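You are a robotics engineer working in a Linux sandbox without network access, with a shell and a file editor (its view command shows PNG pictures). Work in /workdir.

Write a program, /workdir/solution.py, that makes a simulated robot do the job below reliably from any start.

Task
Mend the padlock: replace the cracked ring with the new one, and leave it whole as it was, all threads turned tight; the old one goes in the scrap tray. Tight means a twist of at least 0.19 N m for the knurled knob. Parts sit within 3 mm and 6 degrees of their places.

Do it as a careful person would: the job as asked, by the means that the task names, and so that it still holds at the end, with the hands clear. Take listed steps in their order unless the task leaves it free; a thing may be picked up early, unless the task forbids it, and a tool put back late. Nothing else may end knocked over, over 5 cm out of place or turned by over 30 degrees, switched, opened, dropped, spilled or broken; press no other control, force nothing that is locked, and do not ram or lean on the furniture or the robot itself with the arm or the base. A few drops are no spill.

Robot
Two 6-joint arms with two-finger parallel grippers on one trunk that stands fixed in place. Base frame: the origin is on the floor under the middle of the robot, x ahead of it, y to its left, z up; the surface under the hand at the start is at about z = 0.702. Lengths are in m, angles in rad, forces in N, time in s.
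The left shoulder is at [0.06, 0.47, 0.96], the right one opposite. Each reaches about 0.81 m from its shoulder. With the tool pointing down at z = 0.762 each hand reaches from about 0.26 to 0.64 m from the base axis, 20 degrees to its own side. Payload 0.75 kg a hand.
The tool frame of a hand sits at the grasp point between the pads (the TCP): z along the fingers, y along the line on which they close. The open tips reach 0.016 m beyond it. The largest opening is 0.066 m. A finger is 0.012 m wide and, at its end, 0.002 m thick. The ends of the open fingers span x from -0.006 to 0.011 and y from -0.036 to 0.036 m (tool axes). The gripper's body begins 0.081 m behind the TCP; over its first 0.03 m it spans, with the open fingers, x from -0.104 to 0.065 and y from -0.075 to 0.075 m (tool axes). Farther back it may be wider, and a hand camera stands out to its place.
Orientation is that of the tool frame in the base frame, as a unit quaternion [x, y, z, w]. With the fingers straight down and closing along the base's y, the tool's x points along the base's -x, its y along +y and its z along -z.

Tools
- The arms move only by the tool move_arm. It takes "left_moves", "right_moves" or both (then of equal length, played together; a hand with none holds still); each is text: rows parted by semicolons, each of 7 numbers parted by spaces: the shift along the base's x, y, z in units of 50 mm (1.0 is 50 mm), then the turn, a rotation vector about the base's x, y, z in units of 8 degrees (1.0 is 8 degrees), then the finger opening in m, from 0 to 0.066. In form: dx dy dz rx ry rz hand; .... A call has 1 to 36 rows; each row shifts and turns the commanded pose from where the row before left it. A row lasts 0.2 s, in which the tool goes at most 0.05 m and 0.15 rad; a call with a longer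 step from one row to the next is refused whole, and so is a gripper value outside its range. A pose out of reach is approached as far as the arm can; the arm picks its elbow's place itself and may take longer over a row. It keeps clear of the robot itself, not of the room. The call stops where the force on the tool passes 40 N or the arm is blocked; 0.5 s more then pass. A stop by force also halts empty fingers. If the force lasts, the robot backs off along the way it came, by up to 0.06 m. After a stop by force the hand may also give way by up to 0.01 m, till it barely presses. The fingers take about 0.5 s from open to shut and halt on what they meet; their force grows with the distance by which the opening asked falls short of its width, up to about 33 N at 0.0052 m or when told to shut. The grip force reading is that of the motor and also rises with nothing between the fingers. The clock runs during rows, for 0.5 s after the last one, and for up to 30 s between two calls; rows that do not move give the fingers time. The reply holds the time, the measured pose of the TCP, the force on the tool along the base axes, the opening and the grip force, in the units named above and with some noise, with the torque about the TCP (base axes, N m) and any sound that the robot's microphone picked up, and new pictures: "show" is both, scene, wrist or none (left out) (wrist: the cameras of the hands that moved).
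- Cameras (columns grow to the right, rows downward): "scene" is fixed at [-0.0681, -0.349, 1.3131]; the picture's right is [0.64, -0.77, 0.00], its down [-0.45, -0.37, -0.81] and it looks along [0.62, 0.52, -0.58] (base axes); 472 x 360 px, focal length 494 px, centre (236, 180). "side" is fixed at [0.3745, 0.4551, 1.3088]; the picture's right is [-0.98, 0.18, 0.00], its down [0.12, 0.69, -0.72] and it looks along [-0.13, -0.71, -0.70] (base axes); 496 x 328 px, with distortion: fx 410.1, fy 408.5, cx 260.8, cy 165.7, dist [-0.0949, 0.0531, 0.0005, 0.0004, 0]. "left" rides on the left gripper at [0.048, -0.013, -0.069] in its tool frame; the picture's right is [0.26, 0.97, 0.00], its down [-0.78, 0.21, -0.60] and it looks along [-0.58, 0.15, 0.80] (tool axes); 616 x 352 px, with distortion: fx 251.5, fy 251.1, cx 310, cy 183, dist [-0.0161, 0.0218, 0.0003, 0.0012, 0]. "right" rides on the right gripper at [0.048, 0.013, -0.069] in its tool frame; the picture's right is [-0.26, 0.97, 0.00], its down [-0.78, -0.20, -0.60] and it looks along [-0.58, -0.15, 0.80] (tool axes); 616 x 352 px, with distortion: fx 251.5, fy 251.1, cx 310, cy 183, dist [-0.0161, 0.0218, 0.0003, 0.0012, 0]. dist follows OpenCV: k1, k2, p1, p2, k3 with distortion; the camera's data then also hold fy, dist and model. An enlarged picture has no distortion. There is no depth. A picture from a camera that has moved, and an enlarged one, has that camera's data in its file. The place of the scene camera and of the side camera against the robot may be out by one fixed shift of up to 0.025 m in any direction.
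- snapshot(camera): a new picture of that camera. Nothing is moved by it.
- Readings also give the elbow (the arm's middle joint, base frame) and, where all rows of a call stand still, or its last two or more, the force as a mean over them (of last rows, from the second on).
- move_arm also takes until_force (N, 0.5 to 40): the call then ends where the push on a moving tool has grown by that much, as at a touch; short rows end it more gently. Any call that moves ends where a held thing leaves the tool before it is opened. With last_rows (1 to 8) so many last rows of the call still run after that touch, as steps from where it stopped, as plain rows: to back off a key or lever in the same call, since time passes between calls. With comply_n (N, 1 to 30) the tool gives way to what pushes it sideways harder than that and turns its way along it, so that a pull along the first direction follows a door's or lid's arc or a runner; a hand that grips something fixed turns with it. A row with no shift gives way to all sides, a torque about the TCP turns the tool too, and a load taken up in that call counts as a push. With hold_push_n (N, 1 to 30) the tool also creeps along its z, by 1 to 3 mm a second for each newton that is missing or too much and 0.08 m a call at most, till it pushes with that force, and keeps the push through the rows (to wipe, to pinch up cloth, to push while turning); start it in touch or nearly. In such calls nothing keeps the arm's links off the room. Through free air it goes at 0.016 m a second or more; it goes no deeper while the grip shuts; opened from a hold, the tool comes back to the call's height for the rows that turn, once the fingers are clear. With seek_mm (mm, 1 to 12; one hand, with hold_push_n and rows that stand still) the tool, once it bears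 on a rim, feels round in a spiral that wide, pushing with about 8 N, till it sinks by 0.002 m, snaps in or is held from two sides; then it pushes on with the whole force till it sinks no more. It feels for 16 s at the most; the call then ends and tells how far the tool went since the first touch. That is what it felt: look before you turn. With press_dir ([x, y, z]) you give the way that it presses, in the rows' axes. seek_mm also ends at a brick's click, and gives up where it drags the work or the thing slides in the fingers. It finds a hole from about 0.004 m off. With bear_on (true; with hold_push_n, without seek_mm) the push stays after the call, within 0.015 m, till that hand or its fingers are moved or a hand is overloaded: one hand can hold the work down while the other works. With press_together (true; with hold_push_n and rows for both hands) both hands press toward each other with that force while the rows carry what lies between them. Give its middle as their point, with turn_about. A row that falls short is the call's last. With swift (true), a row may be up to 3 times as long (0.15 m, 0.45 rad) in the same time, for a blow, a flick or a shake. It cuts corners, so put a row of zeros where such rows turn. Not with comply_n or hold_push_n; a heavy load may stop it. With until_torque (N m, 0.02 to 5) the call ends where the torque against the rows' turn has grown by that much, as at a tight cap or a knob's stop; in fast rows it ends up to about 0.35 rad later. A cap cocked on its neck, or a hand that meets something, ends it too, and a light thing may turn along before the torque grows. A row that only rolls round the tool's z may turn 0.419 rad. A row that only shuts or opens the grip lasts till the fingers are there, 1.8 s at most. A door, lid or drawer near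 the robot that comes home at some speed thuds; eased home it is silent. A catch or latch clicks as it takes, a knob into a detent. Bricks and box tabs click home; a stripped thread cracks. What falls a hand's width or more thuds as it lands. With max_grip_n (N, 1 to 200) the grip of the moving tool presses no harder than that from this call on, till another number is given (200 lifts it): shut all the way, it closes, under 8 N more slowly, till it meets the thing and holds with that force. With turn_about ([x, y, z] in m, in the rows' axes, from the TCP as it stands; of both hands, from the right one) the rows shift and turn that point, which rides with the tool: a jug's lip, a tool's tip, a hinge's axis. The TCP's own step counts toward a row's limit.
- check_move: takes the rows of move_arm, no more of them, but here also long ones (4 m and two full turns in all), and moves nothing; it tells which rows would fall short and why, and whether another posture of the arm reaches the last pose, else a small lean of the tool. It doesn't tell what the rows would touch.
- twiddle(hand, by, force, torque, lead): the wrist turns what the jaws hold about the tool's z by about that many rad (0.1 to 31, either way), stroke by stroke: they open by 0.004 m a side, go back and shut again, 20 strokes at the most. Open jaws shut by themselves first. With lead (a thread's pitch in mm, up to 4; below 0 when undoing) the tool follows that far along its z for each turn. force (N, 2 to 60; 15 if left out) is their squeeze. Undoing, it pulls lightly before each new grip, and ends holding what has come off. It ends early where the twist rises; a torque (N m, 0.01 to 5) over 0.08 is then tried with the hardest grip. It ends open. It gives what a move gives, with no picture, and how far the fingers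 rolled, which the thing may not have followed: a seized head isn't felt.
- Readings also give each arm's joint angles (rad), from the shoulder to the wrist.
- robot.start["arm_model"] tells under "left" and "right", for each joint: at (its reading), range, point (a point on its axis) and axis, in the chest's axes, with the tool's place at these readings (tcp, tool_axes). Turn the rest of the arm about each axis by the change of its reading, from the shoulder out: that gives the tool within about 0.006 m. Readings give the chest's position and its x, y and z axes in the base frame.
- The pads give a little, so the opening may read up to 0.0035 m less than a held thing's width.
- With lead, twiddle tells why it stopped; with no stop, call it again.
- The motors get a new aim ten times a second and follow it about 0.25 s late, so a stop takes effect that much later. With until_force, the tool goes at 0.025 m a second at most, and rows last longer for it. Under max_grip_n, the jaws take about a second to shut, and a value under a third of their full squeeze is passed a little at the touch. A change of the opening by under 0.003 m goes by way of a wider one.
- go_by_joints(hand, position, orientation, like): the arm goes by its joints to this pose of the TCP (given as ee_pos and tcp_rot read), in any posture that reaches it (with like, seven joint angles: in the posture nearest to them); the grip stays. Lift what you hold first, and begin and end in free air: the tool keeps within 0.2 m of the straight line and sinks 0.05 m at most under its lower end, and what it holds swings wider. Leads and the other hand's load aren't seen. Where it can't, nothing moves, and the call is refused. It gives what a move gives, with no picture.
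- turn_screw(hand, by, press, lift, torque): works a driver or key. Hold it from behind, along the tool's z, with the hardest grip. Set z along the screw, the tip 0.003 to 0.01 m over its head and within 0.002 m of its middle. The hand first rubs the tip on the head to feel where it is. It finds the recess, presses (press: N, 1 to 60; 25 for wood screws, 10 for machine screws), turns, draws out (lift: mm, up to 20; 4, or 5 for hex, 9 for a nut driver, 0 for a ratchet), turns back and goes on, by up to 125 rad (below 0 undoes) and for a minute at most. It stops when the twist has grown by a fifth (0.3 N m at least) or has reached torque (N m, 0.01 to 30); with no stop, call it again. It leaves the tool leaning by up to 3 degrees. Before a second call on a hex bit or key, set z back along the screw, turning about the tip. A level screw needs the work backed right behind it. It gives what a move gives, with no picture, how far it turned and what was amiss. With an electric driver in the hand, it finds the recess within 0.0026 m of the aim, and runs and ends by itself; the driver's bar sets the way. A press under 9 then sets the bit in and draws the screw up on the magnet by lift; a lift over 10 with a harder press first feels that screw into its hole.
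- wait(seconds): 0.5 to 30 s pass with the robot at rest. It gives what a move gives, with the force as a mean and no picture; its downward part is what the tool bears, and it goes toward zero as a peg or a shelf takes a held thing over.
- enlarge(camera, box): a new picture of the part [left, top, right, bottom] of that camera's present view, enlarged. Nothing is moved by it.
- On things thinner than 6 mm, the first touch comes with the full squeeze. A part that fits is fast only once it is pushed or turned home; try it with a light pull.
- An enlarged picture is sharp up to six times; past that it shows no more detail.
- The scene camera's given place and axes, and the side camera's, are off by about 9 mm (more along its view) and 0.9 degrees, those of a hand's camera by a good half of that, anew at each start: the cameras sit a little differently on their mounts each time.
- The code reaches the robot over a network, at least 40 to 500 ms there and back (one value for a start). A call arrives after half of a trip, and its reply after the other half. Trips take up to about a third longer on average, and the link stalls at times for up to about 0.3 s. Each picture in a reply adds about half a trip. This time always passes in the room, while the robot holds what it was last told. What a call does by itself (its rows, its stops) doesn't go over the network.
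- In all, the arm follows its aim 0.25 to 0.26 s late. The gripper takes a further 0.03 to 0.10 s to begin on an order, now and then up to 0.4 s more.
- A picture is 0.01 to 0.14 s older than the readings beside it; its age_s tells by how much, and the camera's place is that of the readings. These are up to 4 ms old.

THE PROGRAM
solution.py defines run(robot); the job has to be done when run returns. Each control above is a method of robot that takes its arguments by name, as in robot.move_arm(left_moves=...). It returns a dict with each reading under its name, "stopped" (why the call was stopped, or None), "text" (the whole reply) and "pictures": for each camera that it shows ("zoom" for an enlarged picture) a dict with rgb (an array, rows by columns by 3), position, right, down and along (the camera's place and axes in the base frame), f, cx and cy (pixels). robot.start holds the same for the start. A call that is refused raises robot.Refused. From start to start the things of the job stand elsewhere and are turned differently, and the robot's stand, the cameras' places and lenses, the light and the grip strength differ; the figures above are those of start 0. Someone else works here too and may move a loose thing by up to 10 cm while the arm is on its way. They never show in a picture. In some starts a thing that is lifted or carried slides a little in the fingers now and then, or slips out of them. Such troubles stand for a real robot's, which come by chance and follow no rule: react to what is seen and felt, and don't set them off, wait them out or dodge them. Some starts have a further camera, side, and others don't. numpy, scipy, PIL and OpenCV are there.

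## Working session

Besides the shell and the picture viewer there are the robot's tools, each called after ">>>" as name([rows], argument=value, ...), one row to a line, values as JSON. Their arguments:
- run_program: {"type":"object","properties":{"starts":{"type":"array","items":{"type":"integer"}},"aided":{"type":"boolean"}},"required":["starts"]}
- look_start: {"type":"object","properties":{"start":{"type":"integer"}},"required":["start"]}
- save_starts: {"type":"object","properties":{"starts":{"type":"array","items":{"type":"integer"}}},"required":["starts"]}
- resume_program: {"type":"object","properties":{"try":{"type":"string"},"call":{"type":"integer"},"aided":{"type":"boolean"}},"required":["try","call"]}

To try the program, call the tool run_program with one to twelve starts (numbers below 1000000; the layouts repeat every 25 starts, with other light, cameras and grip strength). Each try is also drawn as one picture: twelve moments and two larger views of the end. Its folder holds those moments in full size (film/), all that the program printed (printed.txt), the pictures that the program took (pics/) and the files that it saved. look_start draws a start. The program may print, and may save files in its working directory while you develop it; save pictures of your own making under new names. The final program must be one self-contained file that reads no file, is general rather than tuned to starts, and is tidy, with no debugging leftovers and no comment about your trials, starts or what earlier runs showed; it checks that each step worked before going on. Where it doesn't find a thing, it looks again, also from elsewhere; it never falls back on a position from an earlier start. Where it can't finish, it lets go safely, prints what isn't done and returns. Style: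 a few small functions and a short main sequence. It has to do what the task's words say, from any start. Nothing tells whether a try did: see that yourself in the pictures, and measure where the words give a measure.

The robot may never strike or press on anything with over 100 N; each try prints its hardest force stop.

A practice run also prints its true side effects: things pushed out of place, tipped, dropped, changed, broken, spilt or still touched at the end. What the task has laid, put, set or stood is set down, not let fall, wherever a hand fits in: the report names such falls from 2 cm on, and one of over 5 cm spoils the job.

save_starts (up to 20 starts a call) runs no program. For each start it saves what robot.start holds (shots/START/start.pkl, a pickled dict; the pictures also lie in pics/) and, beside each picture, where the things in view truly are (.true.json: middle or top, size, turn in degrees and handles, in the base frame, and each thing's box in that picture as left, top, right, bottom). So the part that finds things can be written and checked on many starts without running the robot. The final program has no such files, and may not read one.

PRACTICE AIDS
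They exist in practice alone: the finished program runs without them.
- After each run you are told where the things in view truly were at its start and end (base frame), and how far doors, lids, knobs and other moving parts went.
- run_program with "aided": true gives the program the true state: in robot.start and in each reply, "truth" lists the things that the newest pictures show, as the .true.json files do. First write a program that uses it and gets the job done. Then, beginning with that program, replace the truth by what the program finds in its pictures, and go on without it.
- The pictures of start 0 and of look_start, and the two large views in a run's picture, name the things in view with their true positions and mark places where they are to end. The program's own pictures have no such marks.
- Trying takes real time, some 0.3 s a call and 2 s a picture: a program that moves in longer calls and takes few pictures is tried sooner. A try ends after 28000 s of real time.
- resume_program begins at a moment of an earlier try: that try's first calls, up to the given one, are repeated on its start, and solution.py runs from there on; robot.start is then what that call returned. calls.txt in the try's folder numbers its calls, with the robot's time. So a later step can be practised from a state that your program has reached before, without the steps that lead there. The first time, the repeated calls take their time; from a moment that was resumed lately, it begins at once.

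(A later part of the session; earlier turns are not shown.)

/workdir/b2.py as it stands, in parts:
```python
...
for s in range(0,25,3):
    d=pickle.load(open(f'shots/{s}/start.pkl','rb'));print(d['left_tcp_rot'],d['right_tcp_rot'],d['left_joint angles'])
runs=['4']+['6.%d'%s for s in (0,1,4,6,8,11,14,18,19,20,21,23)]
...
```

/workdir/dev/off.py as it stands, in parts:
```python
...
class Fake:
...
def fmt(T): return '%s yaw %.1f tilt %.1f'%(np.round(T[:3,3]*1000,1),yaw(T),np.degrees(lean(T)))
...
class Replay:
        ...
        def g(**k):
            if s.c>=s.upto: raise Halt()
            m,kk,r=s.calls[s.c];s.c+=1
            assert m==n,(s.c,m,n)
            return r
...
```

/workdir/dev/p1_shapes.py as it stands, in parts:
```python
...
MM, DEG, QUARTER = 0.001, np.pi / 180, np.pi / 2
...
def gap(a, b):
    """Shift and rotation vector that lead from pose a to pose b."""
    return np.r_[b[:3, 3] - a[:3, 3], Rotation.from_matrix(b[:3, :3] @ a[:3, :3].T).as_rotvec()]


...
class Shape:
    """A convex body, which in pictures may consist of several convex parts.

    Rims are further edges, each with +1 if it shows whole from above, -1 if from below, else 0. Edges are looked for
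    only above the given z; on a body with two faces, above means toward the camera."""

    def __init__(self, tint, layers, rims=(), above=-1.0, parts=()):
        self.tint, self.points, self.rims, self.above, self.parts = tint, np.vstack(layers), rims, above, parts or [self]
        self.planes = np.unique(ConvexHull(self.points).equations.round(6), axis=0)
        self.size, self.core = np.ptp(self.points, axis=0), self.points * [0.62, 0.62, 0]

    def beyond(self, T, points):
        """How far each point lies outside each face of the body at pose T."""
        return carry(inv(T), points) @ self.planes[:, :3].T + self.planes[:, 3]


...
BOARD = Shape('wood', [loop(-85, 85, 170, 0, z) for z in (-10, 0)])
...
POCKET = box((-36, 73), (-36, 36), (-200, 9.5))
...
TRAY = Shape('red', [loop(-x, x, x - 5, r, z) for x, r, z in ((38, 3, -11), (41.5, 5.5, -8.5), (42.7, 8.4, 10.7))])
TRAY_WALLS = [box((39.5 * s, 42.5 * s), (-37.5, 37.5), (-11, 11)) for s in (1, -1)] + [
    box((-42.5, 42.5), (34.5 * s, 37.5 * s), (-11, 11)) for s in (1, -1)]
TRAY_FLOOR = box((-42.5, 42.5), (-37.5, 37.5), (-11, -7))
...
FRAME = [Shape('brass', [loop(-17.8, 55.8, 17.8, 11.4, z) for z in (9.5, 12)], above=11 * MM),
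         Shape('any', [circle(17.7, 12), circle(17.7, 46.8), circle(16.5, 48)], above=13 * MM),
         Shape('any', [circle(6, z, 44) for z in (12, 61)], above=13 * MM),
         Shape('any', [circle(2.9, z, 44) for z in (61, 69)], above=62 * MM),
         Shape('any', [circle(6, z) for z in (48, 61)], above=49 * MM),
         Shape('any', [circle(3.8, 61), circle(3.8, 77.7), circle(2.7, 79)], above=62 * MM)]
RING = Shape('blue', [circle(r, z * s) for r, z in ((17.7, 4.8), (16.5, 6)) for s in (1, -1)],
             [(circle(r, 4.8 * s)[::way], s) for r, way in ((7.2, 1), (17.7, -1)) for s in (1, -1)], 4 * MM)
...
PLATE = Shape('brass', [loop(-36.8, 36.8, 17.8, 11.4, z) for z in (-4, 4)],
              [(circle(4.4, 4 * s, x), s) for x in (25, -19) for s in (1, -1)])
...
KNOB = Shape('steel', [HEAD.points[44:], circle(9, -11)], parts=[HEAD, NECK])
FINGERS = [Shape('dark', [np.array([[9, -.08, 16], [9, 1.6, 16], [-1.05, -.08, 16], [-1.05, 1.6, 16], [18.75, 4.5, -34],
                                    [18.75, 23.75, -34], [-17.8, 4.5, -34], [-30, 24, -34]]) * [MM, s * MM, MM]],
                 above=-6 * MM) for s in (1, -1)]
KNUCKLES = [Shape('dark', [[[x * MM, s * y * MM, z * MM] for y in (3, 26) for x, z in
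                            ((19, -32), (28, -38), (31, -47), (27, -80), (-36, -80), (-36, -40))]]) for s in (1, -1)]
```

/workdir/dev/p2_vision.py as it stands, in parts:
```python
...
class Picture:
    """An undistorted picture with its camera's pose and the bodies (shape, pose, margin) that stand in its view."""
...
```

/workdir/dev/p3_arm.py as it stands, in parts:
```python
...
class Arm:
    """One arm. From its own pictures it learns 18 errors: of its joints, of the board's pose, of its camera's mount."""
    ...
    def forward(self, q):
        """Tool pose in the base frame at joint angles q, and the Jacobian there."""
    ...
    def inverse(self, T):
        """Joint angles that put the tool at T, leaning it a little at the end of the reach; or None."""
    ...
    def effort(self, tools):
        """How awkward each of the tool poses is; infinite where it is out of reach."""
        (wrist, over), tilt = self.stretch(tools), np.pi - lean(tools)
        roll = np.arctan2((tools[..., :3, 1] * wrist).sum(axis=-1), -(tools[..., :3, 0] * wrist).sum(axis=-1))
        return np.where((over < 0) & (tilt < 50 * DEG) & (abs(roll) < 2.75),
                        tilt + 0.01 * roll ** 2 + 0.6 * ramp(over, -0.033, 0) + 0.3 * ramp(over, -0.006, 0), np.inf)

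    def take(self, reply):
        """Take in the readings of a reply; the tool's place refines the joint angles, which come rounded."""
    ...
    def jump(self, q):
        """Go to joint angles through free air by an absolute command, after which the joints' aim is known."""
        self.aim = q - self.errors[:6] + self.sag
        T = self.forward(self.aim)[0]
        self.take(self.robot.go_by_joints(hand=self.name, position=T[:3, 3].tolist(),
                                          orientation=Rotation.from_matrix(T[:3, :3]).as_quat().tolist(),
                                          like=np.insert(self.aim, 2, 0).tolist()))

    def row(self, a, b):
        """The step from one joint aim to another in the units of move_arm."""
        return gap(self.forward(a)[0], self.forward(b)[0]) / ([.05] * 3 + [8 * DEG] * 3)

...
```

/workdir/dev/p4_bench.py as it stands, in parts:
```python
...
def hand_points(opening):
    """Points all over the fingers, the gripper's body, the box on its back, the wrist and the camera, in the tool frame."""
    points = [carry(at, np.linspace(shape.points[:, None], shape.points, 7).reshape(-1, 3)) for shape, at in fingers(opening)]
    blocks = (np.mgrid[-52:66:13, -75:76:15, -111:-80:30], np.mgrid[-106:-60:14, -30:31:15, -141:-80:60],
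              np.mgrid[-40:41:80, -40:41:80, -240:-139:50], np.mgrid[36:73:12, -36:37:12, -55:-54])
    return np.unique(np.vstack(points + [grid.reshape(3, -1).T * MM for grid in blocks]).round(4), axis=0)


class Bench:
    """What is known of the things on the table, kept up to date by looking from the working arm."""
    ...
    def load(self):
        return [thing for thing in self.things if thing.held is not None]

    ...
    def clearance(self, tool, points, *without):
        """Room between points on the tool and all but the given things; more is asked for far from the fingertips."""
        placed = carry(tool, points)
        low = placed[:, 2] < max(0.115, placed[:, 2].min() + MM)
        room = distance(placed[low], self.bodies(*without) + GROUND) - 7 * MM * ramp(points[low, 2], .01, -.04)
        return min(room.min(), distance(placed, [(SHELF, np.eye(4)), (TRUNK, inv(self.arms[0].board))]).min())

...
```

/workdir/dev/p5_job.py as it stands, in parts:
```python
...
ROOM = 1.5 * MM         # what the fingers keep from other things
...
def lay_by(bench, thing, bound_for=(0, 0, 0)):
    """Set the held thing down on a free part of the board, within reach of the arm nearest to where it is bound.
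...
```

View /workdir/v/a.png

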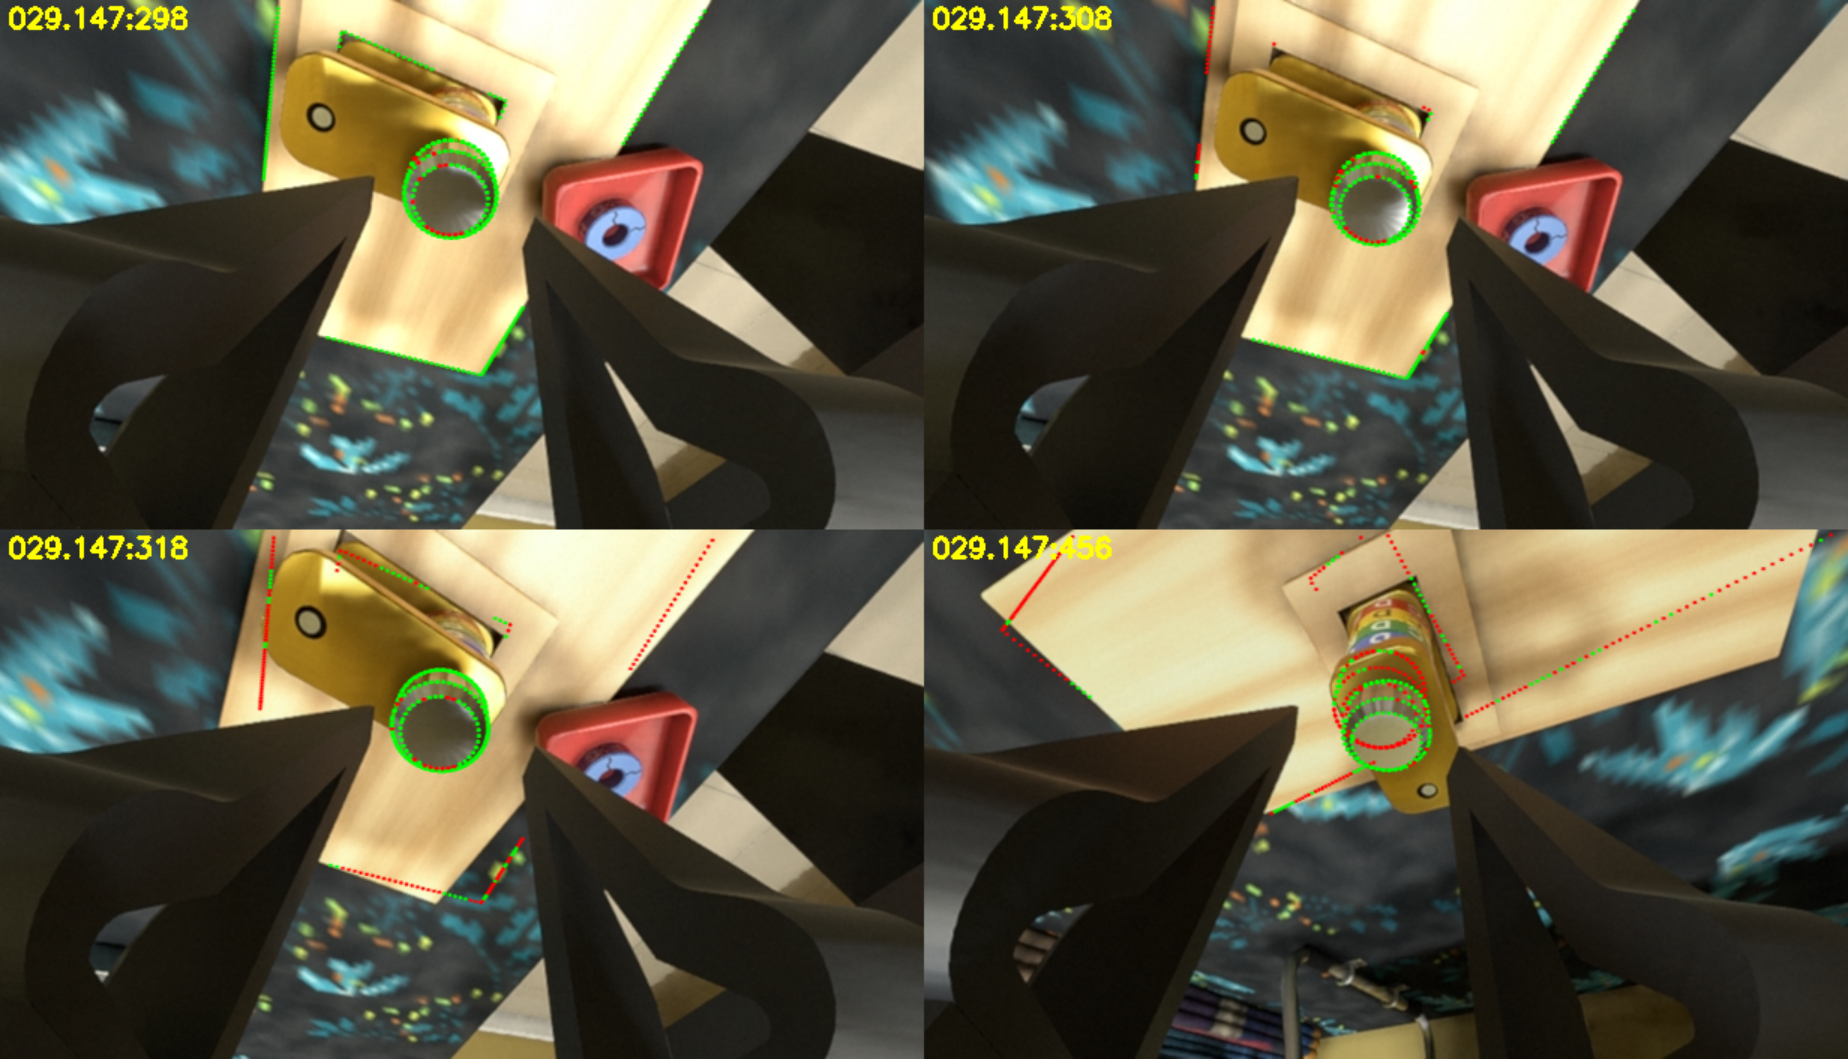

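```bash
cd /workdir/dev && export OMP_NUM_THREADS=1 OPENBLAS_NUM_THREADS=1; cat > drift.py <<'EOF'
from off import *
for name in sys.argv[1:]:
    L=load(name);A={n:Arm(Fake(L[0][2]),n) for n in('left','right')};c=0;out=[]
    for n,k,r in L[1:]:
        if n in('note','dots','dots0'): continue
        c+=1
        if n in('move_arm','go_by_joints'):
            for a in A.values(): a.take(r)
            if name=='029.147' and c in(303,307,313): print(c,{a:b for a,b in k.items() if 'moves' not in a},r['text'][:200].replace('\n',' | '),r['left_joint angles'])
        if n=='enlarge' and k['camera'] in A:
            a=A[k['camera']];g=gap(a.forward(a.read)[0]@a.rough_mount,Picture(r['pictures']['zoom']).pose)
            if name=='029.147' and c==308: print(list(r),r['text'][:300],[x for x in r['pictures']['zoom']])
            if norm(g[:3])>1*MM or norm(g[3:])>.4*DEG: out.append((c,(g[:3]*1000).round(1).tolist(),np.degrees(g[3:]).round(1).tolist()))
    print(name,out)
EOF
python3 drift.py 029.147 029.146 029.148 029.131 029.133 029.126 028.121 028.122
```

```text
303 {'until_torque': 0.11} time: 521.0 | left_ee_pos: [0.4292, 0.0007, 0.799] | left_tcp_rot: [0.981, -0.186, 0.027, -0.04] | left_force: [0.3, -3.1, 3.0] | left_wrist_torque: [0.21, 0.04, 0.04] | left_opening: 0.0259 | left_grip_force: 33 [0.935, 1.187, 0.0, 0.447, -0.096, 1.522, -2.576]
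307 {} time: 528.6 | left_ee_pos: [0.4286, 0.0001, 0.83] | left_tcp_rot: [0.74, -0.671, 0.004, -0.047] | left_force: [-2.9, 4.3, 1.4] | left_wrist_torque: [0.01, -0.03, -0.01] | left_opening: 0.0408 | left_grip_force: 0 [0.937, 1.168, 0.0, 0.382, -0.094, 1.604, 2.604]
['stopped', 'text', '1.00 times; it has an f, cx and cy of its own', 'pictures'] 1.00 times; it has an f, cx and cy of its own ['position', 'right', 'down', 'along', 'f', 'cx', 'cy', 'age_s', 'rgb']
313 {'until_torque': 0.11} time: 538.8 | left_ee_pos: [0.4273, 0.0058, 0.794] | left_tcp_rot: [0.982, -0.18, 0.02, -0.049] | left_force: [-3.6, 4.1, 0.0] | left_wrist_torque: [-0.02, 0.03, 0.45] | left_opening: 0.024 | left_grip_force: 33. [0.934, 1.182, 0.0, 0.476, -0.098, 1.52, -2.562]
029.147 [(13, [-1.1, -0.0, 0.0], [0.1, -0.0, -0.1]), (15, [-1.0, 0.5, -0.0], [0.1, -0.0, -0.2]), (17, [-1.1, -0.4, 0.2], [0.1, -0.1, -0.2]), (21, [-1.2, -0.0, -0.1], [0.0, -0.0, -0.3]), (22, [-1.2, 0.1, -0.3], [0.0, -0.0, -0.3]), (27, [-0.2, 1.1, -0.7], [0.1, -0.0, -0.1]), (28, [-0.1, 1.1, -0.7], [0.1, -0.0, -0.1]), (31, [-0.7, 0.7, -0.0], [0.1, -0.0, -0.1]), (43, [-0.9, 0.7, 0.1], [0.1, -0.0, -0.3]), (53, [-1.1, 0.6, 0.0], [0.2, 0.0, -0.5]), (66, [-0.6, 0.7, 0.4], [0.0, -0.1, -0.1]), (75, [-0.9, 0.6, -0.2], [0.1, -0.1, -0.1]), (85, [-0.9, 0.4, -0.1], [0.1, -0.0, -0.4]), (95, [-0.1, -0.2, 2.6], [-0.2, -0.4, -0.4]), (107, [-1.0, 0.3, -0.2], [0.1, 0.0, -0.6]), (117, [0.0, 0.4, 1.4], [-0.0, -0.2, -0.1]), (128, [-1.3, 0.2, -0.0], [0.1, 0.0, -0.1]), (129, [-1.3, 0.2, 0.1], [0.1, 0.0, -0.1]), (132, [-0.9, 0.4, -0.0], [0.1, -0.1, -0.1]), (140, [-1.0, 0.8, -0.2], [0.1, -0.1, -0.1]), (157, [-0.2, -0.5, -0.3], [-0.1, -0.2, -0.3]), (182, [-1.2, -0.2, 0.4], [0.1, -0.1, -0.0]), (183, [-1.2, -0.2, 0.4], [0.1, -0.1, -0.0]), (226, [-1.0, 0.5, -0.3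], [0.2, -0.1, -0.1]), (239, [-0.8, 0.7, -0.1], [0.1, -0.0, -0.1]), (240, [-0.8, 0.7, 0.1], [0.0, -0.1, -0.1]), (242, [-1.4, 0.7, -0.5], [0.0, -0.1, 0.2]), (243, [-1.6, 1.0, -0.2], [0.0, -0.1, 0.2]), (308, [0.9, -0.7, 4.1], [-0.5, -0.4, 0.3]), (536, [-0.4, -0.9, -0.5], [0.0, 0.0, -0.1])]
029.146 [(11, [0.9, -0.8, -0.2], [-0.0, -0.1, -0.0]), (13, [1.6, 1.4, 0.1], [0.1, -0.1, 0.0]), (15, [1.1, -1.7, 0.6], [-0.2, 0.1, 0.1]), (17, [0.6, 0.9, -0.6], [0.1, -0.0, 0.1]), (25, [1.1, 0.3, -0.2], [0.0, -0.1, 0.0]), (27, [0.3, -1.6, 0.1], [-0.1, 0.1, -0.1]), (29, [-0.0, -1.2, 0.1], [-0.0, 0.0, -0.0]), (35, [1.8, 1.1, -0.2], [0.0, -0.1, -0.1]), (36, [1.8, 1.5, -0.7], [0.0, -0.1, -0.1]), (41, [1.5, -0.9, -0.3], [-0.0, -0.1, 0.0]), (42, [1.5, -0.9, -0.3], [-0.0, -0.1, 0.0]), (45, [2.2, -0.4, -0.3], [-0.0, -0.1, 0.0]), (54, [2.3, -0.6, -0.2], [-0.0, -0.1, -0.5]), (63, [2.4, -0.3, -1.1], [-0.0, -0.2, 0.0]), (73, [2.7, -0.8, 0.0], [-0.1, -0.2, -0.5]), (83, [2.2, -0.5, 0.0], [0.0, -0.1, -0.3]), (94, [2.0, -0.4, 0.3], [-0.0, -0.1, -0.0]), (105, [2.3, -0.6, -0.3], [-0.1, -0.0, -0.2]), (116, [1.9, -0.7, -1.2], [0.0, -0.2, -0.6]), (125, [1.6, -1.1, 0.1], [-0.1, -0.1, 0.0]), (172, [0.8, 0.4, -0.9], [0.1, -0.1, 0.0]), (180, [0.7, 0.6, -0.6], [0.1, -0.0, 0.0]), (181, [0.7, 0.6, -0.6], [0.1, -0.0, 0.0]), (183, [1.2, 0.5, -0.6], [-0.0, -0.0, 0.1]), (184, [1.2, 0.5, -0.6], [-0.0, -0.0, 0.1]), (194, [0.8, 0.6, -0.6], [0.1, -0.0, 0.0]), (195, [0.8, 0.6, -0.6], [0.1, -0.0, 0.0]), (197, [1.1, 0.9, -0.1], [0.0, -0.1, 0.0]), (198, [1.1, 0.9, -0.1], [0.0, -0.1, 0.0]), (214, [0.8, 0.9, -0.2], [0.1, -0.1, -0.0]), (215, [0.8, 0.9, -0.1], [0.1, -0.1, -0.0]), (239, [0.3, 0.1, 1.4], [-0.1, -0.1, 0.1]), (240, [0.3, 0.1, 1.5], [-0.1, -0.1, 0.1]), (300, [1.5, -1.1, -0.3], [-0.0, -0.1, -0.0]), (311, [0.5, -1.3, -0.2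], [-0.1, -0.0, 0.1]), (323, [1.3, -1.1, -0.2], [-0.1, -0.1, 0.0]), (334, [1.8, -0.7, -0.1], [-0.0, -0.0, 0.4]), (344, [2.7, -2.0, 4.8], [-0.4, -0.5, 0.4]), (355, [2.2, -1.4, 0.0], [-0.3, -0.3, 0.1]), (364, [1.8, -1.0, -0.3], [-0.1, -0.1, 0.4]), (374, [1.6, -0.9, -0.3], [-0.0, -0.1, 0.3]), (384, [1.6, -1.0, -0.2], [-0.0, -0.1, 0.4]), (424, [1.6, -1.1, -0.2], [-0.0, -0.1, 0.3]), (451, [1.5, -1.2, 0.5], [-0.1, 0.0, 0.2]), (452, [1.5, -1.2, 0.6], [-0.1, 0.0, 0.2]), (454, [1.6, -1.4, 0.0], [-0.1, -0.1, 0.1]), (455, [1.6, -1.4, 0.0], [-0.1, -0.1, 0.1])]
029.148 [(13, [0.4, 1.1, 0.1], [0.1, 0.1, -0.0]), (15, [0.9, 0.8, -0.4], [0.2, -0.0, -0.0]), (21, [1.6, 0.1, 0.3], [0.1, -0.0, 0.2]), (22, [1.7, 0.1, 0.3], [0.1, -0.1, 0.2]), (27, [1.5, 0.5, 0.0], [0.1, -0.0, 0.0]), (28, [1.6, 0.5, 0.0], [0.1, -0.0, 0.0]), (30, [1.0, 0.4, -0.2], [0.2, 0.1, 0.0]), (39, [1.2, 0.3, 0.3], [0.1, -0.1, -0.3]), (48, [1.0, 0.6, 0.2], [0.2, 0.1, -0.2]), (60, [1.0, 0.4, -1.0], [0.2, -0.1, -0.3]), (61, [1.0, 0.4, -1.0], [0.2, -0.0, -0.3]), (71, [1.0, 0.9, -0.5], [0.3, 0.1, -0.0]), (81, [1.3, 0.5, 0.0], [0.2, -0.0, -0.1]), (90, [1.3, 0.2, -0.0], [0.1, -0.1, -0.3]), (103, [1.4, 0.3, -0.0], [0.1, -0.0, -0.5]), (113, [1.2, -0.4, 0.2], [0.1, -0.1, -0.0]), (128, [1.4, 0.3, -0.3], [0.0, -0.1, -0.0]), (129, [1.3, 0.3, -0.2], [0.0, -0.1, -0.0]), (136, [1.3, 0.7, 0.3], [0.2, 0.1, 0.1]), (146, [0.3, 1.1, -0.2], [0.2, 0.1, -0.0]), (147, [0.4, 1.1, -0.0], [0.1, 0.1, -0.0]), (149, [1.5, 0.4, -0.2], [0.2, -0.0, -0.0]), (150, [1.5, 0.3, -0.2], [0.1, -0.0, -0.0]), (157, [1.4, 0.7, -0.0], [0.2, -0.0, -0.0]), (158, [1.5, 0.7, 0.3], [0.2, -0.1, -0.0]), (160, [0.2, 1.1, -0.1], [0.1, 0.1, 0.1]), (161, [0.2, 1.2, 0.0], [0.1, 0.1, 0.1]), (173, [1.6, 1.0, -0.1], [0.2, 0.0, 0.2]), (174, [1.7, 1.0, -0.0], [0.2, 0.0, 0.2]), (180, [1.3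, 0.8, -0.1], [0.3, 0.0, -0.0]), (181, [1.3, 0.8, 0.1], [0.2, 0.0, -0.0]), (183, [1.5, 0.9, 0.2], [0.2, -0.1, 0.1]), (184, [1.4, 1.0, 0.0], [0.3, -0.1, 0.1]), (200, [1.4, 0.9, 0.4], [0.2, 0.0, -0.0]), (201, [1.4, 0.8, 0.7], [0.2, -0.0, -0.0]), (206, [0.8, 1.3, -0.3], [0.3, -0.1, -0.1]), (207, [0.9, 1.5, -0.3], [0.4, -0.1, -0.2]), (215, [1.0, 0.5, -0.2], [0.3, 0.1, -0.1]), (228, [1.3, 0.8, 0.5], [0.2, -0.1, -0.0]), (229, [1.3, 0.8, 0.9], [0.2, -0.1, -0.0]), (237, [0.8, -1.0, 1.2], [-0.3, -0.3, -0.0]), (239, [1.4, -0.1, -0.1], [0.2, -0.1, 0.0]), (250, [1.4, -0.4, -0.2], [0.1, -0.1, 0.3]), (263, [0.9, 0.2, -2.6], [0.2, -0.1, -0.0]), (264, [0.9, 0.2, -2.7], [0.2, -0.1, 0.0]), (279, [1.3, 0.0, -0.3], [0.1, -0.0, 0.1]), (288, [1.4, -0.2, -0.3], [0.1, -0.1, 0.3]), (298, [1.5, -0.0, -0.2], [0.2, 0.0, 0.4]), (308, [1.7, 0.0, -0.3], [0.2, -0.1, 0.4]), (360, [1.3, 0.3, 0.0], [0.2, -0.0, 0.3]), (394, [1.3, 0.8, -0.3], [0.2, 0.0, 0.1]), (395, [1.3, 0.8, -0.3], [0.2, 0.0, 0.1]), (397, [1.2, 0.8, -0.7], [0.2, -0.0, 0.0]), (398, [1.2, 0.9, -0.7], [0.2, -0.0, 0.0])]
029.131 [(11, [0.8, -1.0, -0.2], [0.0, -0.1, 0.0]), (13, [1.2, 1.4, 0.4], [0.0, 0.1, -0.1]), (15, [2.1, 0.1, -0.2], [0.0, 0.1, -0.0]), (17, [0.6, 1.4, 0.0], [0.0, 0.1, 0.0]), (21, [1.9, 0.9, -0.0], [-0.0, 0.1, 0.0]), (22, [1.9, 0.9, 0.1], [-0.0, 0.1, 0.0]), (27, [1.3, -1.1, 0.2], [0.1, 0.0, -0.1]), (28, [1.3, -1.1, 0.2], [0.1, 0.0, -0.1]), (31, [1.9, -0.7, -0.0], [0.1, 0.1, -0.2]), (43, [2.6, -0.5, 0.0], [0.0, 0.0, -0.4]), (54, [2.0, -0.4, -0.1], [0.2, 0.1, -0.4]), (66, [2.3, -0.1, 1.0], [0.1, 0.1, -0.0]), (75, [2.2, -0.1, -0.3], [0.1, 0.1, -0.1]), (86, [2.5, -0.3, 0.1], [0.1, 0.1, -0.4]), (99, [1.5, -0.3, 0.8], [0.2, 0.4, -0.3]), (110, [2.3, -0.6, 0.1], [0.0, 0.0, -0.2]), (119, [1.7, -1.2, 1.8], [-0.0, -0.1, -0.0]), (151, [1.1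, -0.4, 2.5], [-0.6, -0.4, -0.2]), (152, [1.0, -0.4, 2.4], [-0.6, -0.4, -0.2]), (164, [0.4, 1.1, -0.1], [0.0, 0.0, -0.1]), (176, [0.7, 1.0, 0.1], [0.0, 0.0, -0.1]), (177, [0.6, 1.1, 0.2], [0.0, 0.0, -0.1]), (183, [0.4, 1.0, 0.2], [-0.0, 0.0, 0.0]), (184, [0.4, 1.0, 0.2], [-0.0, 0.0, 0.0]), (186, [1.8, 0.5, -0.0], [0.0, 0.1, -0.1]), (187, [1.8, 0.5, -0.0], [0.0, 0.1, -0.1]), (205, [2.1, 0.8, 0.5], [0.1, 0.1, -0.1]), (206, [2.1, 0.8, 0.6], [0.1, 0.1, -0.1]), (241, [1.6, -1.4, 0.0], [0.1, -0.1, -0.1]), (250, [1.9, -1.2, 2.0], [-0.1, 0.0, 0.4]), (259, [1.6, -1.1, -0.1], [0.1, -0.0, 0.2]), (269, [1.8, -1.0, 0.0], [0.0, -0.0, 0.2]), (278, [1.4, -0.8, 0.3], [0.1, 0.0, 0.0]), (289, [1.6, -0.8, -1.1], [0.1, 0.1, 0.3]), (302, [1.6, -0.7, 0.0], [0.1, 0.1, 0.2]), (316, [1.5, -0.9, 1.2], [0.1, 0.1, 0.3]), (364, [1.8, -1.4, 3.2], [0.0, -0.1, 0.1]), (457, [1.9, -1.2, 0.1], [0.1, -0.1, 0.3]), (467, [1.4, -1.1, 0.5], [0.1, -0.0, -0.1]), (470, [2.0, -0.2, 0.0], [0.0, 0.1, -0.1]), (471, [2.0, -0.1, 0.1], [0.0, 0.1, -0.1]), (473, [2.4, 0.1, -0.0], [0.1, 0.1, -0.1]), (474, [2.4, 0.1, -0.0], [0.1, 0.1, -0.1])]
029.133 [(13, [-0.4, -1.5, -0.3], [-0.0, 0.1, -0.0]), (15, [0.9, -2.2, -0.2], [-0.1, 0.1, 0.1]), (20, [-0.4, -1.1, -0.0], [-0.1, 0.1, 0.1]), (28, [0.4, -1.0, -0.2], [0.1, 0.1, -0.1]), (30, [1.7, 1.0, 0.2], [-0.2, 0.1, -0.0]), (32, [1.5, -0.3, -0.5], [-0.2, -0.1, -0.1]), (33, [1.5, -0.2, -0.6], [-0.2, -0.1, -0.1]), (38, [0.4, -1.4, -0.1], [-0.0, 0.1, -0.1]), (39, [0.5, -1.4, -0.1], [-0.0, 0.1, -0.1]), (45, [1.1, -0.8, -0.9], [-0.2, 0.1, 0.0]), (46, [1.2, -0.8, -0.9], [-0.2, 0.1, 0.0]), (55, [1.0, -0.7, -0.2], [-0.1, -0.0, 0.0]), (56, [1.0, -0.8, -0.2], [-0.1, -0.0, 0.0]), (68, [0.9, -0.4, -0.8], [-0.0, -0.1, 0.1]), (69, [0.9, -0.4, -1.0], [-0.0, -0.1, 0.0]), (83, [1.4, -0.9, -0.5], [-0.1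, -0.1, -0.3]), (93, [1.1, -0.5, 0.0], [-0.1, -0.1, -0.2]), (94, [1.1, -0.5, 0.0], [-0.1, -0.1, -0.2]), (105, [1.0, -0.4, -0.6], [-0.1, -0.1, 0.1]), (106, [1.0, -0.4, -0.8], [-0.1, -0.1, 0.1]), (119, [1.2, -0.6, -0.3], [-0.1, -0.2, -0.1]), (129, [0.9, -0.9, -0.7], [-0.2, -0.0, -0.3]), (130, [0.9, -1.0, -1.1], [-0.2, 0.0, -0.3]), (140, [0.7, -1.5, 0.1], [-0.2, 0.0, 0.1]), (150, [-0.5, -1.7, 0.1], [-0.1, 0.1, 0.0]), (151, [-0.5, -1.8, 0.1], [-0.1, 0.1, 0.0]), (153, [0.7, -1.2, 0.2], [-0.3, -0.1, 0.2]), (154, [0.5, -0.8, 0.3], [-0.3, -0.2, 0.2]), (161, [0.8, -1.8, 0.2], [-0.1, 0.0, 0.0]), (233, [0.9, -1.3, 0.8], [-0.1, -0.0, 0.3]), (234, [0.9, -1.3, 0.8], [-0.1, -0.0, 0.3]), (249, [0.4, -1.4, 0.0], [-0.1, 0.0, 0.1]), (250, [0.4, -1.4, 0.1], [-0.1, 0.0, 0.1]), (253, [1.1, -0.3, -0.2], [-0.1, -0.1, 0.0]), (254, [1.1, -0.3, -0.2], [-0.1, -0.1, 0.0]), (263, [1.0, -0.0, -0.3], [-0.0, -0.0, 0.0]), (276, [0.5, -1.5, -0.1], [-0.2, -0.0, 0.0]), (277, [0.5, -1.5, -0.1], [-0.2, -0.0, 0.0]), (283, [-0.3, -1.4, -0.3], [-0.1, 0.1, 0.1]), (288, [-0.4, -1.4, -0.2], [-0.1, 0.1, 0.0]), (289, [-0.3, -1.4, -0.2], [-0.1, 0.1, 0.0]), (292, [1.1, -0.8, 0.3], [-0.1, -0.1, 0.1]), (293, [1.1, -0.7, 0.3], [-0.1, -0.1, 0.1]), (305, [0.7, -1.5, -0.4], [-0.1, 0.0, 0.2]), (316, [0.7, -1.6, 0.3], [-0.1, 0.1, 0.1]), (317, [0.7, -1.6, 0.4], [-0.1, 0.1, 0.1]), (319, [-0.4, -1.5, -0.1], [-0.1, 0.1, -0.0]), (320, [-0.4, -1.6, -0.1], [-0.1, 0.2, -0.1]), (325, [-0.4, -1.1, 0.6], [-0.0, 0.1, 0.0]), (327, [0.6, -1.1, -0.0], [-0.1, 0.1, 0.1]), (339, [0.6, -1.5, -2.2], [-0.2, 0.1, 0.3]), (347, [0.5, -1.4, 0.1], [-0.2, 0.1, 0.4]), (348, [0.5, -1.3, 0.1], [-0.2, 0.0, 0.4]), (359, [0.9, -1.4, 0.2], [-0.2, 0.0, 0.2]), (370, [0.8, -1.3, -0.1], [-0.1, 0.0, 0.3]), (371, [0.8, -1.2, -0.1], [-0.1, 0.0, 0.3]), (381, [0.8, -1.2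, -0.1], [-0.2, -0.0, 0.2]), (389, [0.6, -1.6, -0.3], [-0.2, 0.1, 0.2]), (399, [0.8, -0.9, 0.2], [-0.1, 0.0, 0.3]), (400, [0.8, -0.8, 0.2], [-0.1, 0.0, 0.3]), (411, [0.6, -1.0, -0.0], [-0.1, -0.0, 0.4]), (448, [0.7, -1.0, 0.2], [-0.2, -0.0, 0.4]), (449, [0.7, -1.0, 0.2], [-0.2, -0.0, 0.4]), (498, [1.2, 0.2, 1.3], [0.2, -0.2, 0.1]), (501, [0.4, -1.8, -0.2], [-0.1, 0.1, -0.0]), (502, [0.4, -1.8, -0.2], [-0.1, 0.1, -0.0]), (504, [0.6, -1.2, 0.2], [-0.2, 0.1, 0.1]), (505, [0.7, -1.1, 0.3], [-0.2, 0.1, 0.1])]
029.126 [(15, [-1.6, -0.1, -0.1], [-0.1, 0.1, 0.1]), (22, [-0.9, -0.8, 0.2], [-0.1, -0.0, 0.0]), (23, [-0.9, -0.9, 0.2], [-0.1, -0.0, 0.0]), (28, [-1.0, 0.5, 0.3], [0.0, 0.1, -0.0]), (29, [-0.9, 0.5, 0.4], [0.0, 0.1, -0.0]), (45, [-0.6, -0.3, 2.8], [-0.0, -0.0, 0.1]), (58, [-0.5, -0.1, 2.1], [-0.1, -0.0, -0.2]), (69, [-1.1, -0.7, -1.4], [-0.2, 0.0, -0.0]), (91, [-0.1, -0.6, -1.0], [-0.1, -0.1, -0.6]), (111, [-0.1, -0.5, 1.1], [0.0, 0.1, -0.4]), (121, [-0.9, -0.2, 0.6], [-0.0, 0.1, 0.0]), (134, [-1.5, 0.3, 0.1], [-0.1, 0.1, 0.0]), (135, [-1.8, 0.6, 0.2], [-0.1, 0.1, 0.1]), (144, [-1.1, -0.1, 0.3], [-0.1, 0.1, 0.0]), (155, [-0.9, 0.1, 0.5], [0.0, 0.2, 0.1]), (156, [-0.9, 0.1, 0.6], [-0.0, 0.2, 0.1]), (166, [-0.6, 0.6, 0.7], [0.1, 0.0, 0.0]), (167, [-0.6, 0.7, 0.9], [0.1, 0.0, 0.0]), (192, [-1.7, -0.0, 0.1], [-0.2, 0.2, 0.2]), (193, [-1.7, -0.0, 0.1], [-0.2, 0.2, 0.2]), (213, [-1.3, -0.1, 0.2], [-0.1, 0.1, 0.0]), (214, [-1.3, -0.1, 0.4], [-0.1, 0.1, 0.0]), (216, [-1.0, 0.2, -1.4], [0.1, -0.0, -0.1]), (217, [-1.0, 0.2, -1.4], [0.1, -0.0, -0.1]), (225, [-1.1, 0.1, 0.1], [-0.1, 0.1, 0.1]), (237, [-1.2, 0.0, 0.1], [-0.1, 0.2, 0.0]), (238, [-1.2, 0.0, 0.4], [-0.1, 0.2, 0.0]), (240, [-0.9, 0.1, 0.4], [0.0, 0.2, -0.0]), (241, [-0.9, -0.0, 0.4], [0.0, 0.2, -0.0]), (247, [-1.1, 0.3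, 0.2], [0.0, 0.2, -0.0]), (249, [-1.2, -0.1, -0.4], [-0.1, 0.2, 0.1]), (262, [-1.7, -0.4, 0.5], [-0.3, 0.2, 0.3]), (274, [-1.7, -0.2, 0.1], [-0.3, 0.2, 0.4]), (297, [-1.2, 0.3, 0.3], [-0.1, 0.0, 0.5]), (308, [-1.0, 0.1, -0.3], [-0.1, 0.1, 0.3]), (316, [-1.2, 0.0, -0.2], [-0.1, 0.1, 0.1]), (317, [-1.2, 0.0, -0.1], [-0.1, 0.1, 0.1]), (326, [-1.2, 0.1, 0.2], [-0.1, 0.2, 0.5]), (364, [-1.5, -0.2, 0.0], [-0.2, 0.2, 0.0]), (403, [-1.3, -0.5, -0.0], [-0.2, 0.2, 0.1]), (445, [0.2, 1.0, 3.0], [0.2, -0.2, 0.1]), (446, [0.2, 1.0, 3.2], [0.3, -0.2, 0.1]), (448, [-1.4, -0.1, 0.2], [-0.1, 0.1, 0.1]), (449, [-1.5, -0.1, 0.3], [-0.1, 0.1, 0.1]), (451, [-1.6, -0.2, 0.1], [-0.2, 0.1, 0.0]), (452, [-1.6, -0.1, 0.1], [-0.2, 0.1, 0.1])]
028.121 [(11, [0.9, -0.9, -0.1], [0.0, -0.1, -0.0]), (13, [1.4, 1.0, 0.2], [0.1, 0.1, -0.1]), (15, [1.2, -1.1, 0.5], [0.1, -0.2, 0.0]), (17, [0.7, 0.7, -0.2], [0.0, 0.1, -0.1]), (25, [1.1, 0.3, 0.2], [0.1, 0.0, -0.0]), (27, [0.0, -1.6, 0.1], [0.1, -0.2, -0.1]), (29, [-0.4, -1.0, -0.1], [-0.1, -0.1, 0.0]), (35, [2.0, 0.8, -0.3], [0.2, 0.1, -0.3]), (36, [2.1, 0.9, -0.3], [0.2, 0.1, -0.3]), (41, [1.7, -0.8, 0.1], [0.1, -0.2, 0.0]), (42, [1.8, -0.9, 0.1], [0.1, -0.2, 0.0]), (45, [2.3, -0.1, -0.4], [0.3, -0.1, 0.0]), (57, [2.6, -0.6, -0.8], [0.0, -0.2, -0.1]), (70, [2.3, -0.4, -0.4], [0.3, -0.1, -0.3]), (80, [2.3, -0.6, -0.0], [0.3, -0.1, -0.4]), (81, [2.3, -0.6, -0.0], [0.3, -0.1, -0.4]), (94, [2.3, -0.3, 0.1], [0.3, -0.1, -0.2]), (103, [2.3, -0.3, -0.4], [0.2, -0.0, -0.3]), (113, [2.3, -0.4, 0.2], [0.2, -0.1, -0.1]), (122, [2.5, -0.3, 0.1], [0.3, 0.0, -0.5]), (131, [1.6, -1.1, -0.2], [0.1, -0.1, -0.0]), (181, [1.2, -0.6, -0.4], [-0.2, -0.1, 0.1]), (189, [0.9, 0.4, -0.8], [0.1, 0.0, -0.1]), (190, [0.9, 0.4, -0.8], [0.1, 0.0, -0.1]), (199, [0.7, 0.5, -0.5], [0.0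, 0.0, -0.1]), (200, [0.7, 0.6, -0.5], [0.0, 0.0, -0.1]), (202, [0.8, 0.9, -0.1], [-0.0, 0.1, -0.1]), (203, [0.9, 0.8, -0.1], [-0.0, 0.1, -0.1]), (217, [0.8, 0.8, 0.1], [0.0, 0.0, -0.1]), (218, [0.8, 0.8, 0.2], [0.0, 0.0, -0.1]), (226, [0.3, 1.0, -0.1], [-0.0, 0.0, -0.1]), (255, [1.5, -1.3, 0.1], [0.1, -0.2, -0.1]), (276, [1.9, -1.3, -1.0], [0.0, -0.3, 0.2]), (296, [1.8, -0.6, -0.5], [0.2, -0.2, 0.2]), (313, [1.8, -0.9, 0.1], [0.1, -0.1, 0.3]), (324, [1.3, -0.6, -0.3], [0.3, -0.1, 0.2]), (334, [1.5, -1.3, 1.2], [0.1, -0.2, 0.0]), (343, [1.6, -1.2, -0.4], [0.2, -0.1, 0.1]), (355, [1.6, -0.6, -0.2], [0.3, -0.2, 0.1]), (366, [1.8, -1.0, -0.1], [0.1, -0.3, 0.2]), (405, [1.8, -1.0, 0.1], [0.1, -0.2, 0.1]), (445, [1.6, 1.4, 0.3], [0.2, 0.1, -0.0]), (447, [1.0, -1.5, 0.6], [0.1, -0.1, -0.0]), (448, [1.0, -1.5, 0.7], [0.1, -0.1, 0.0]), (450, [1.2, -1.1, 0.6], [0.1, -0.2, 0.0]), (451, [1.2, -1.1, 0.6], [0.1, -0.2, -0.0])]
028.122 [(9, [-0.4, -0.7, -0.8], [0.0, -0.0, 0.1]), (11, [-0.2, 1.2, -1.1], [0.2, 0.2, 0.2]), (13, [-1.4, -0.9, -0.2], [-0.2, 0.0, 0.1]), (15, [-2.6, -0.3, -0.4], [-0.2, 0.3, 0.0]), (17, [-1.1, -1.1, -0.1], [-0.1, -0.0, 0.0]), (21, [-2.1, -0.6, -0.7], [-0.2, 0.1, 0.1]), (22, [-2.0, -0.5, -0.8], [-0.2, 0.1, 0.1]), (27, [-0.9, 1.2, 0.1], [-0.0, 0.1, 0.1]), (28, [-0.8, 1.2, 0.1], [-0.1, 0.1, 0.1]), (31, [-2.0, 0.5, -0.5], [-0.1, 0.1, 0.1]), (41, [-2.1, 0.1, 0.5], [-0.1, 0.1, -0.4]), (51, [-2.2, 0.2, 0.1], [-0.1, 0.1, -0.3]), (64, [-2.0, 0.2, -0.3], [-0.1, 0.2, -0.3]), (65, [-2.0, 0.2, -0.3], [-0.1, 0.2, -0.4]), (76, [-2.1, 0.4, -0.2], [-0.1, 0.2, -0.3]), (86, [-2.0, 0.3, -0.1], [-0.1, 0.1, -0.3]), (98, [-1.9, 0.2, -0.3], [-0.1, 0.1, -0.3]), (109, [-2.0, 0.6, -0.1], [-0.2, 0.1, 0.0]), (120, [-0.9, 1.0, -0.3], [-0.0, 0.1, 0.0]), (129, [-1.3, -1.3, 0.8], [-0.2, -0.0,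 0.0]), (130, [-1.2, -1.4, 1.0], [-0.2, -0.1, 0.0]), (132, [-1.9, -0.0, -0.4], [-0.2, 0.1, -0.1]), (133, [-1.9, -0.0, -0.4], [-0.2, 0.1, -0.1]), (141, [-1.9, 0.3, -0.2], [-0.2, 0.1, 0.0]), (154, [-0.4, -1.2, 0.1], [-0.1, -0.0, 0.1]), (155, [-0.4, -1.3, 0.1], [-0.1, -0.0, 0.1]), (165, [-0.8, -1.0, 0.2], [-0.1, -0.1, 0.1]), (166, [-0.7, -1.0, 0.4], [-0.1, -0.1, 0.1]), (177, [-0.1, -0.9, 0.6], [-0.0, -0.0, 0.1]), (178, [-0.1, -1.0, 0.8], [-0.1, -0.0, 0.1]), (191, [-1.8, 0.5, -0.3], [-0.2, 0.1, -0.0]), (192, [-1.8, 0.4, -0.2], [-0.2, 0.1, -0.0]), (207, [-1.9, 0.6, 0.5], [-0.1, 0.1, 0.0]), (208, [-1.8, 0.5, 0.8], [-0.1, 0.1, 0.0]), (213, [-1.9, 0.2, -0.5], [-0.1, 0.1, -0.1]), (214, [-1.9, 0.1, -0.5], [-0.1, 0.1, -0.1]), (224, [-2.2, 0.4, 0.0], [-0.2, 0.1, 0.1]), (225, [-2.2, 0.3, 0.3], [-0.2, 0.1, 0.1]), (228, [-0.5, 0.8, -0.5], [-0.0, 0.1, 0.1]), (229, [-0.5, 0.9, -0.5], [-0.0, 0.1, 0.1]), (246, [-0.0, 0.7, 1.0], [-0.1, 0.0, 0.2]), (247, [0.2, 0.7, 1.2], [-0.1, -0.0, 0.3]), (252, [-1.0, 0.2, 0.2], [0.0, 0.0, 0.0]), (253, [-1.0, 0.2, 0.3], [0.0, 0.0, 0.0]), (265, [-1.1, -0.8, -0.2], [-0.1, -0.0, -0.0]), (266, [-1.1, -0.8, -0.2], [-0.1, -0.0, -0.0]), (272, [-2.0, 0.5, -0.0], [-0.2, 0.1, 0.1]), (273, [-2.0, 0.5, -0.0], [-0.2, 0.1, 0.1]), (283, [-2.0, 0.2, -0.4], [-0.2, 0.1, -0.0]), (300, [-2.0, 0.4, 1.9], [-0.3, 0.0, -0.0]), (301, [-2.1, 0.2, 3.0], [-0.5, -0.1, -0.0]), (303, [-2.0, -0.3, -0.3], [-0.2, 0.1, 0.1]), (304, [-2.0, -0.3, -0.2], [-0.2, 0.1, 0.1]), (309, [-2.0, -0.5, 0.2], [-0.2, 0.0, 0.0]), (312, [-1.1, 1.0, -0.0], [-0.0, 0.2, 0.1]), (323, [-1.0, 1.0, -0.1], [-0.1, 0.2, 0.3]), (332, [-0.8, 1.2, 0.2], [-0.1, 0.1, 0.3]), (342, [-0.6, 1.1, 0.0], [-0.0, 0.1, 0.4]), (355, [-0.9, 1.4, 0.0], [0.1, 0.2, 0.4]), (356, [-0.9, 1.4, 0.0], [0.0, 0.2, 0.4]), (365, [-0.7, 0.7, 0.2],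 [-0.2, 0.0, 0.1]), (376, [-0.8, 1.0, 0.6], [-0.1, 0.2, 0.0]), (416, [-0.6, 1.4, -0.9], [-0.1, 0.0, 0.4]), (453, [-0.4, -1.0, -0.3], [-0.1, -0.0, 0.1]), (455, [-2.6, 0.2, 0.1], [-0.1, 0.1, -0.0]), (456, [-2.7, 0.2, 0.2], [-0.1, 0.1, -0.0]), (458, [-2.3, 0.4, -0.0], [-0.1, 0.2, 0.2]), (459, [-2.3, 0.3, -0.0], [-0.1, 0.2, 0.2])]
```

```bash
cd /workdir/dev && export OMP_NUM_THREADS=1 OPENBLAS_NUM_THREADS=1; cat > state.py <<'EOF'
from off import *
import pickle
SH=[BOARD,POCKET,TRAY,RING,PLATE,KNOB]+TRAY_WALLS+[TRAY_FLOOR]+FRAME+FINGERS+KNUCKLES
def state(run,call):
    L=pickle.load(open('/workdir/runs/%s/log.pkl'%run,'rb'));c=0
    for n,k,r in L[1:]:
        if n not in('note','dots','dots0'): c+=1
        if n=='dots0' and c==call and 'step' in k: S=k
    b=Bench(Fake(L[0][2]));b.__dict__.update(S['bench']);b.arm=[a for a in b.arms if a.name==S['arm']][0]
    b.arms.sort(key=lambda a:a.name!=S['arms'][0]['name'])
    for o,d in zip(b.arms+b.things,S['arms']+S['things']): o.__dict__.update(d)
    return b
EOF
cat > /tmp/t.py <<'EOF'
import sys;sys.path.insert(0,'/workdir/dev')
from state import *
import off
b=state('029_start149',150);t=b.plate
print([(x.name,fmt(x.pose),x.lost) for x in b.things])
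def easiest2(bench,arm,thing,tools,cost,gape,room=ROOM):
    e=arm.effort(tools).sum(axis=1);print('finite',np.isfinite(cost).sum(),np.isfinite(e).sum(),np.isfinite(cost+e).sum())
    cost=cost+e
    for k in np.argsort(cost)[[0,1,2,100,400,799]]:
        T=tools[k,0];print(round(cost[k],2),fmt(T@thing.held),'| tool',fmt(T),round(1000*bench.clearance(T,hand_points(thing.shape.size[1]+gape),thing),2),arm.inverse(T) is not None)
off.easiest=easiest2
try: lay_by(b,t)
except Trouble as e: print(e)
EOF
python3 /tmp/t.py; cat /tmp/l1??.txt | grep "# closed" | sed 's/.*opening=//' | sort | uniq -c | tr '\n' ';' | tr -s ' '
```

```text
[('knob', '[ 2.9 78.6 11.1] yaw -96.9 tilt 0.0', False), ('end plate', '[ 17.9   1.  105.7] yaw 1.2 tilt 0.5', False), ('cracked ring', '[ 0.  0. 54.] yaw 0.0 tilt 0.0', False), ('new ring', '[-130.3   80.5   -4. ] yaw -101.2 tilt 0.0', False), ('scrap tray', '[ 55.1 -85.2  11. ] yaw -179.8 tilt 0.0', False)]
finite 15546 30546 11483
0.21 [-30.  120.    4.3] yaw 30.2 tilt 0.5 | tool [-27.3 121.6  16.9] yaw -150.0 tilt 180.0 0.44 True
0.22 [  0.  130.    4.3] yaw 0.2 tilt 0.5 | tool [  3.2 130.   16.9] yaw 180.0 tilt 180.0 0.1 True
0.23 [ 10.  130.    4.3] yaw -14.8 tilt 0.5 | tool [ 13.  129.2  16.9] yaw 165.0 tilt 180.0 -0.39 True
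0.35 [ 20.  130.    4.3] yaw -179.8 tilt 0.5 | tool [ 16.8 130.   16.9] yaw 0.0 tilt 180.0 -0.12 True
0.5 [-60.  -40.    4.3] yaw -74.8 tilt 0.5 | tool [-59.2 -43.   16.9] yaw 105.0 tilt 180.0 -10.03 True
0.6 [ -40.  -100.     4.3] yaw 75.2 tilt 0.5 | tool [-39.2 -97.   16.9] yaw -105.0 tilt 180.0 0.86 True
finite 15546 30546 11483
0.21 [-30.  120.    4.3] yaw 30.2 tilt 0.5 | tool [-27.3 121.6  16.9] yaw -150.0 tilt 180.0 0.86 True
0.22 [  0.  130.    4.3] yaw 0.2 tilt 0.5 | tool [  3.2 130.   16.9] yaw 180.0 tilt 180.0 0.86 True
0.23 [ 10.  130.    4.3] yaw -14.8 tilt 0.5 | tool [ 13.  129.2  16.9] yaw 165.0 tilt 180.0 0.86 True
0.35 [ 20.  130.    4.3] yaw -179.8 tilt 0.5 | tool [ 16.8 130.   16.9] yaw 0.0 tilt 180.0 0.86 True
0.5 [-60.  -40.    4.3] yaw -74.8 tilt 0.5 | tool [-59.2 -43.   16.9] yaw 105.0 tilt 180.0 -3.13 True
0.6 [ -40.  -100.     4.3] yaw 75.2 tilt 0.5 | tool [-39.2 -97.   16.9] yaw -105.0 tilt 180.0 0.86 True
there is no room to set the end plate down
 1 0.0238; 1 0.024; 2 0.0251; 46 0.0252; 45 0.0253; 51 0.0254; 106 0.0255; 60 0.0256; 44 0.0257; 90 0.0258; 93 0.0259; 58 0.026; 27 0.0261; 2 0.0262; 5 0.0329; 16 0.033; 12 0.0331; 3 0.0332; 5 0.0333; 3 0.0334; 4 0.0335; 13 0.0336; 3 0.0337; 11 0.0338; 6 0.0339; 15 0.0355; 19 0.0356; 41 0.0357;
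```

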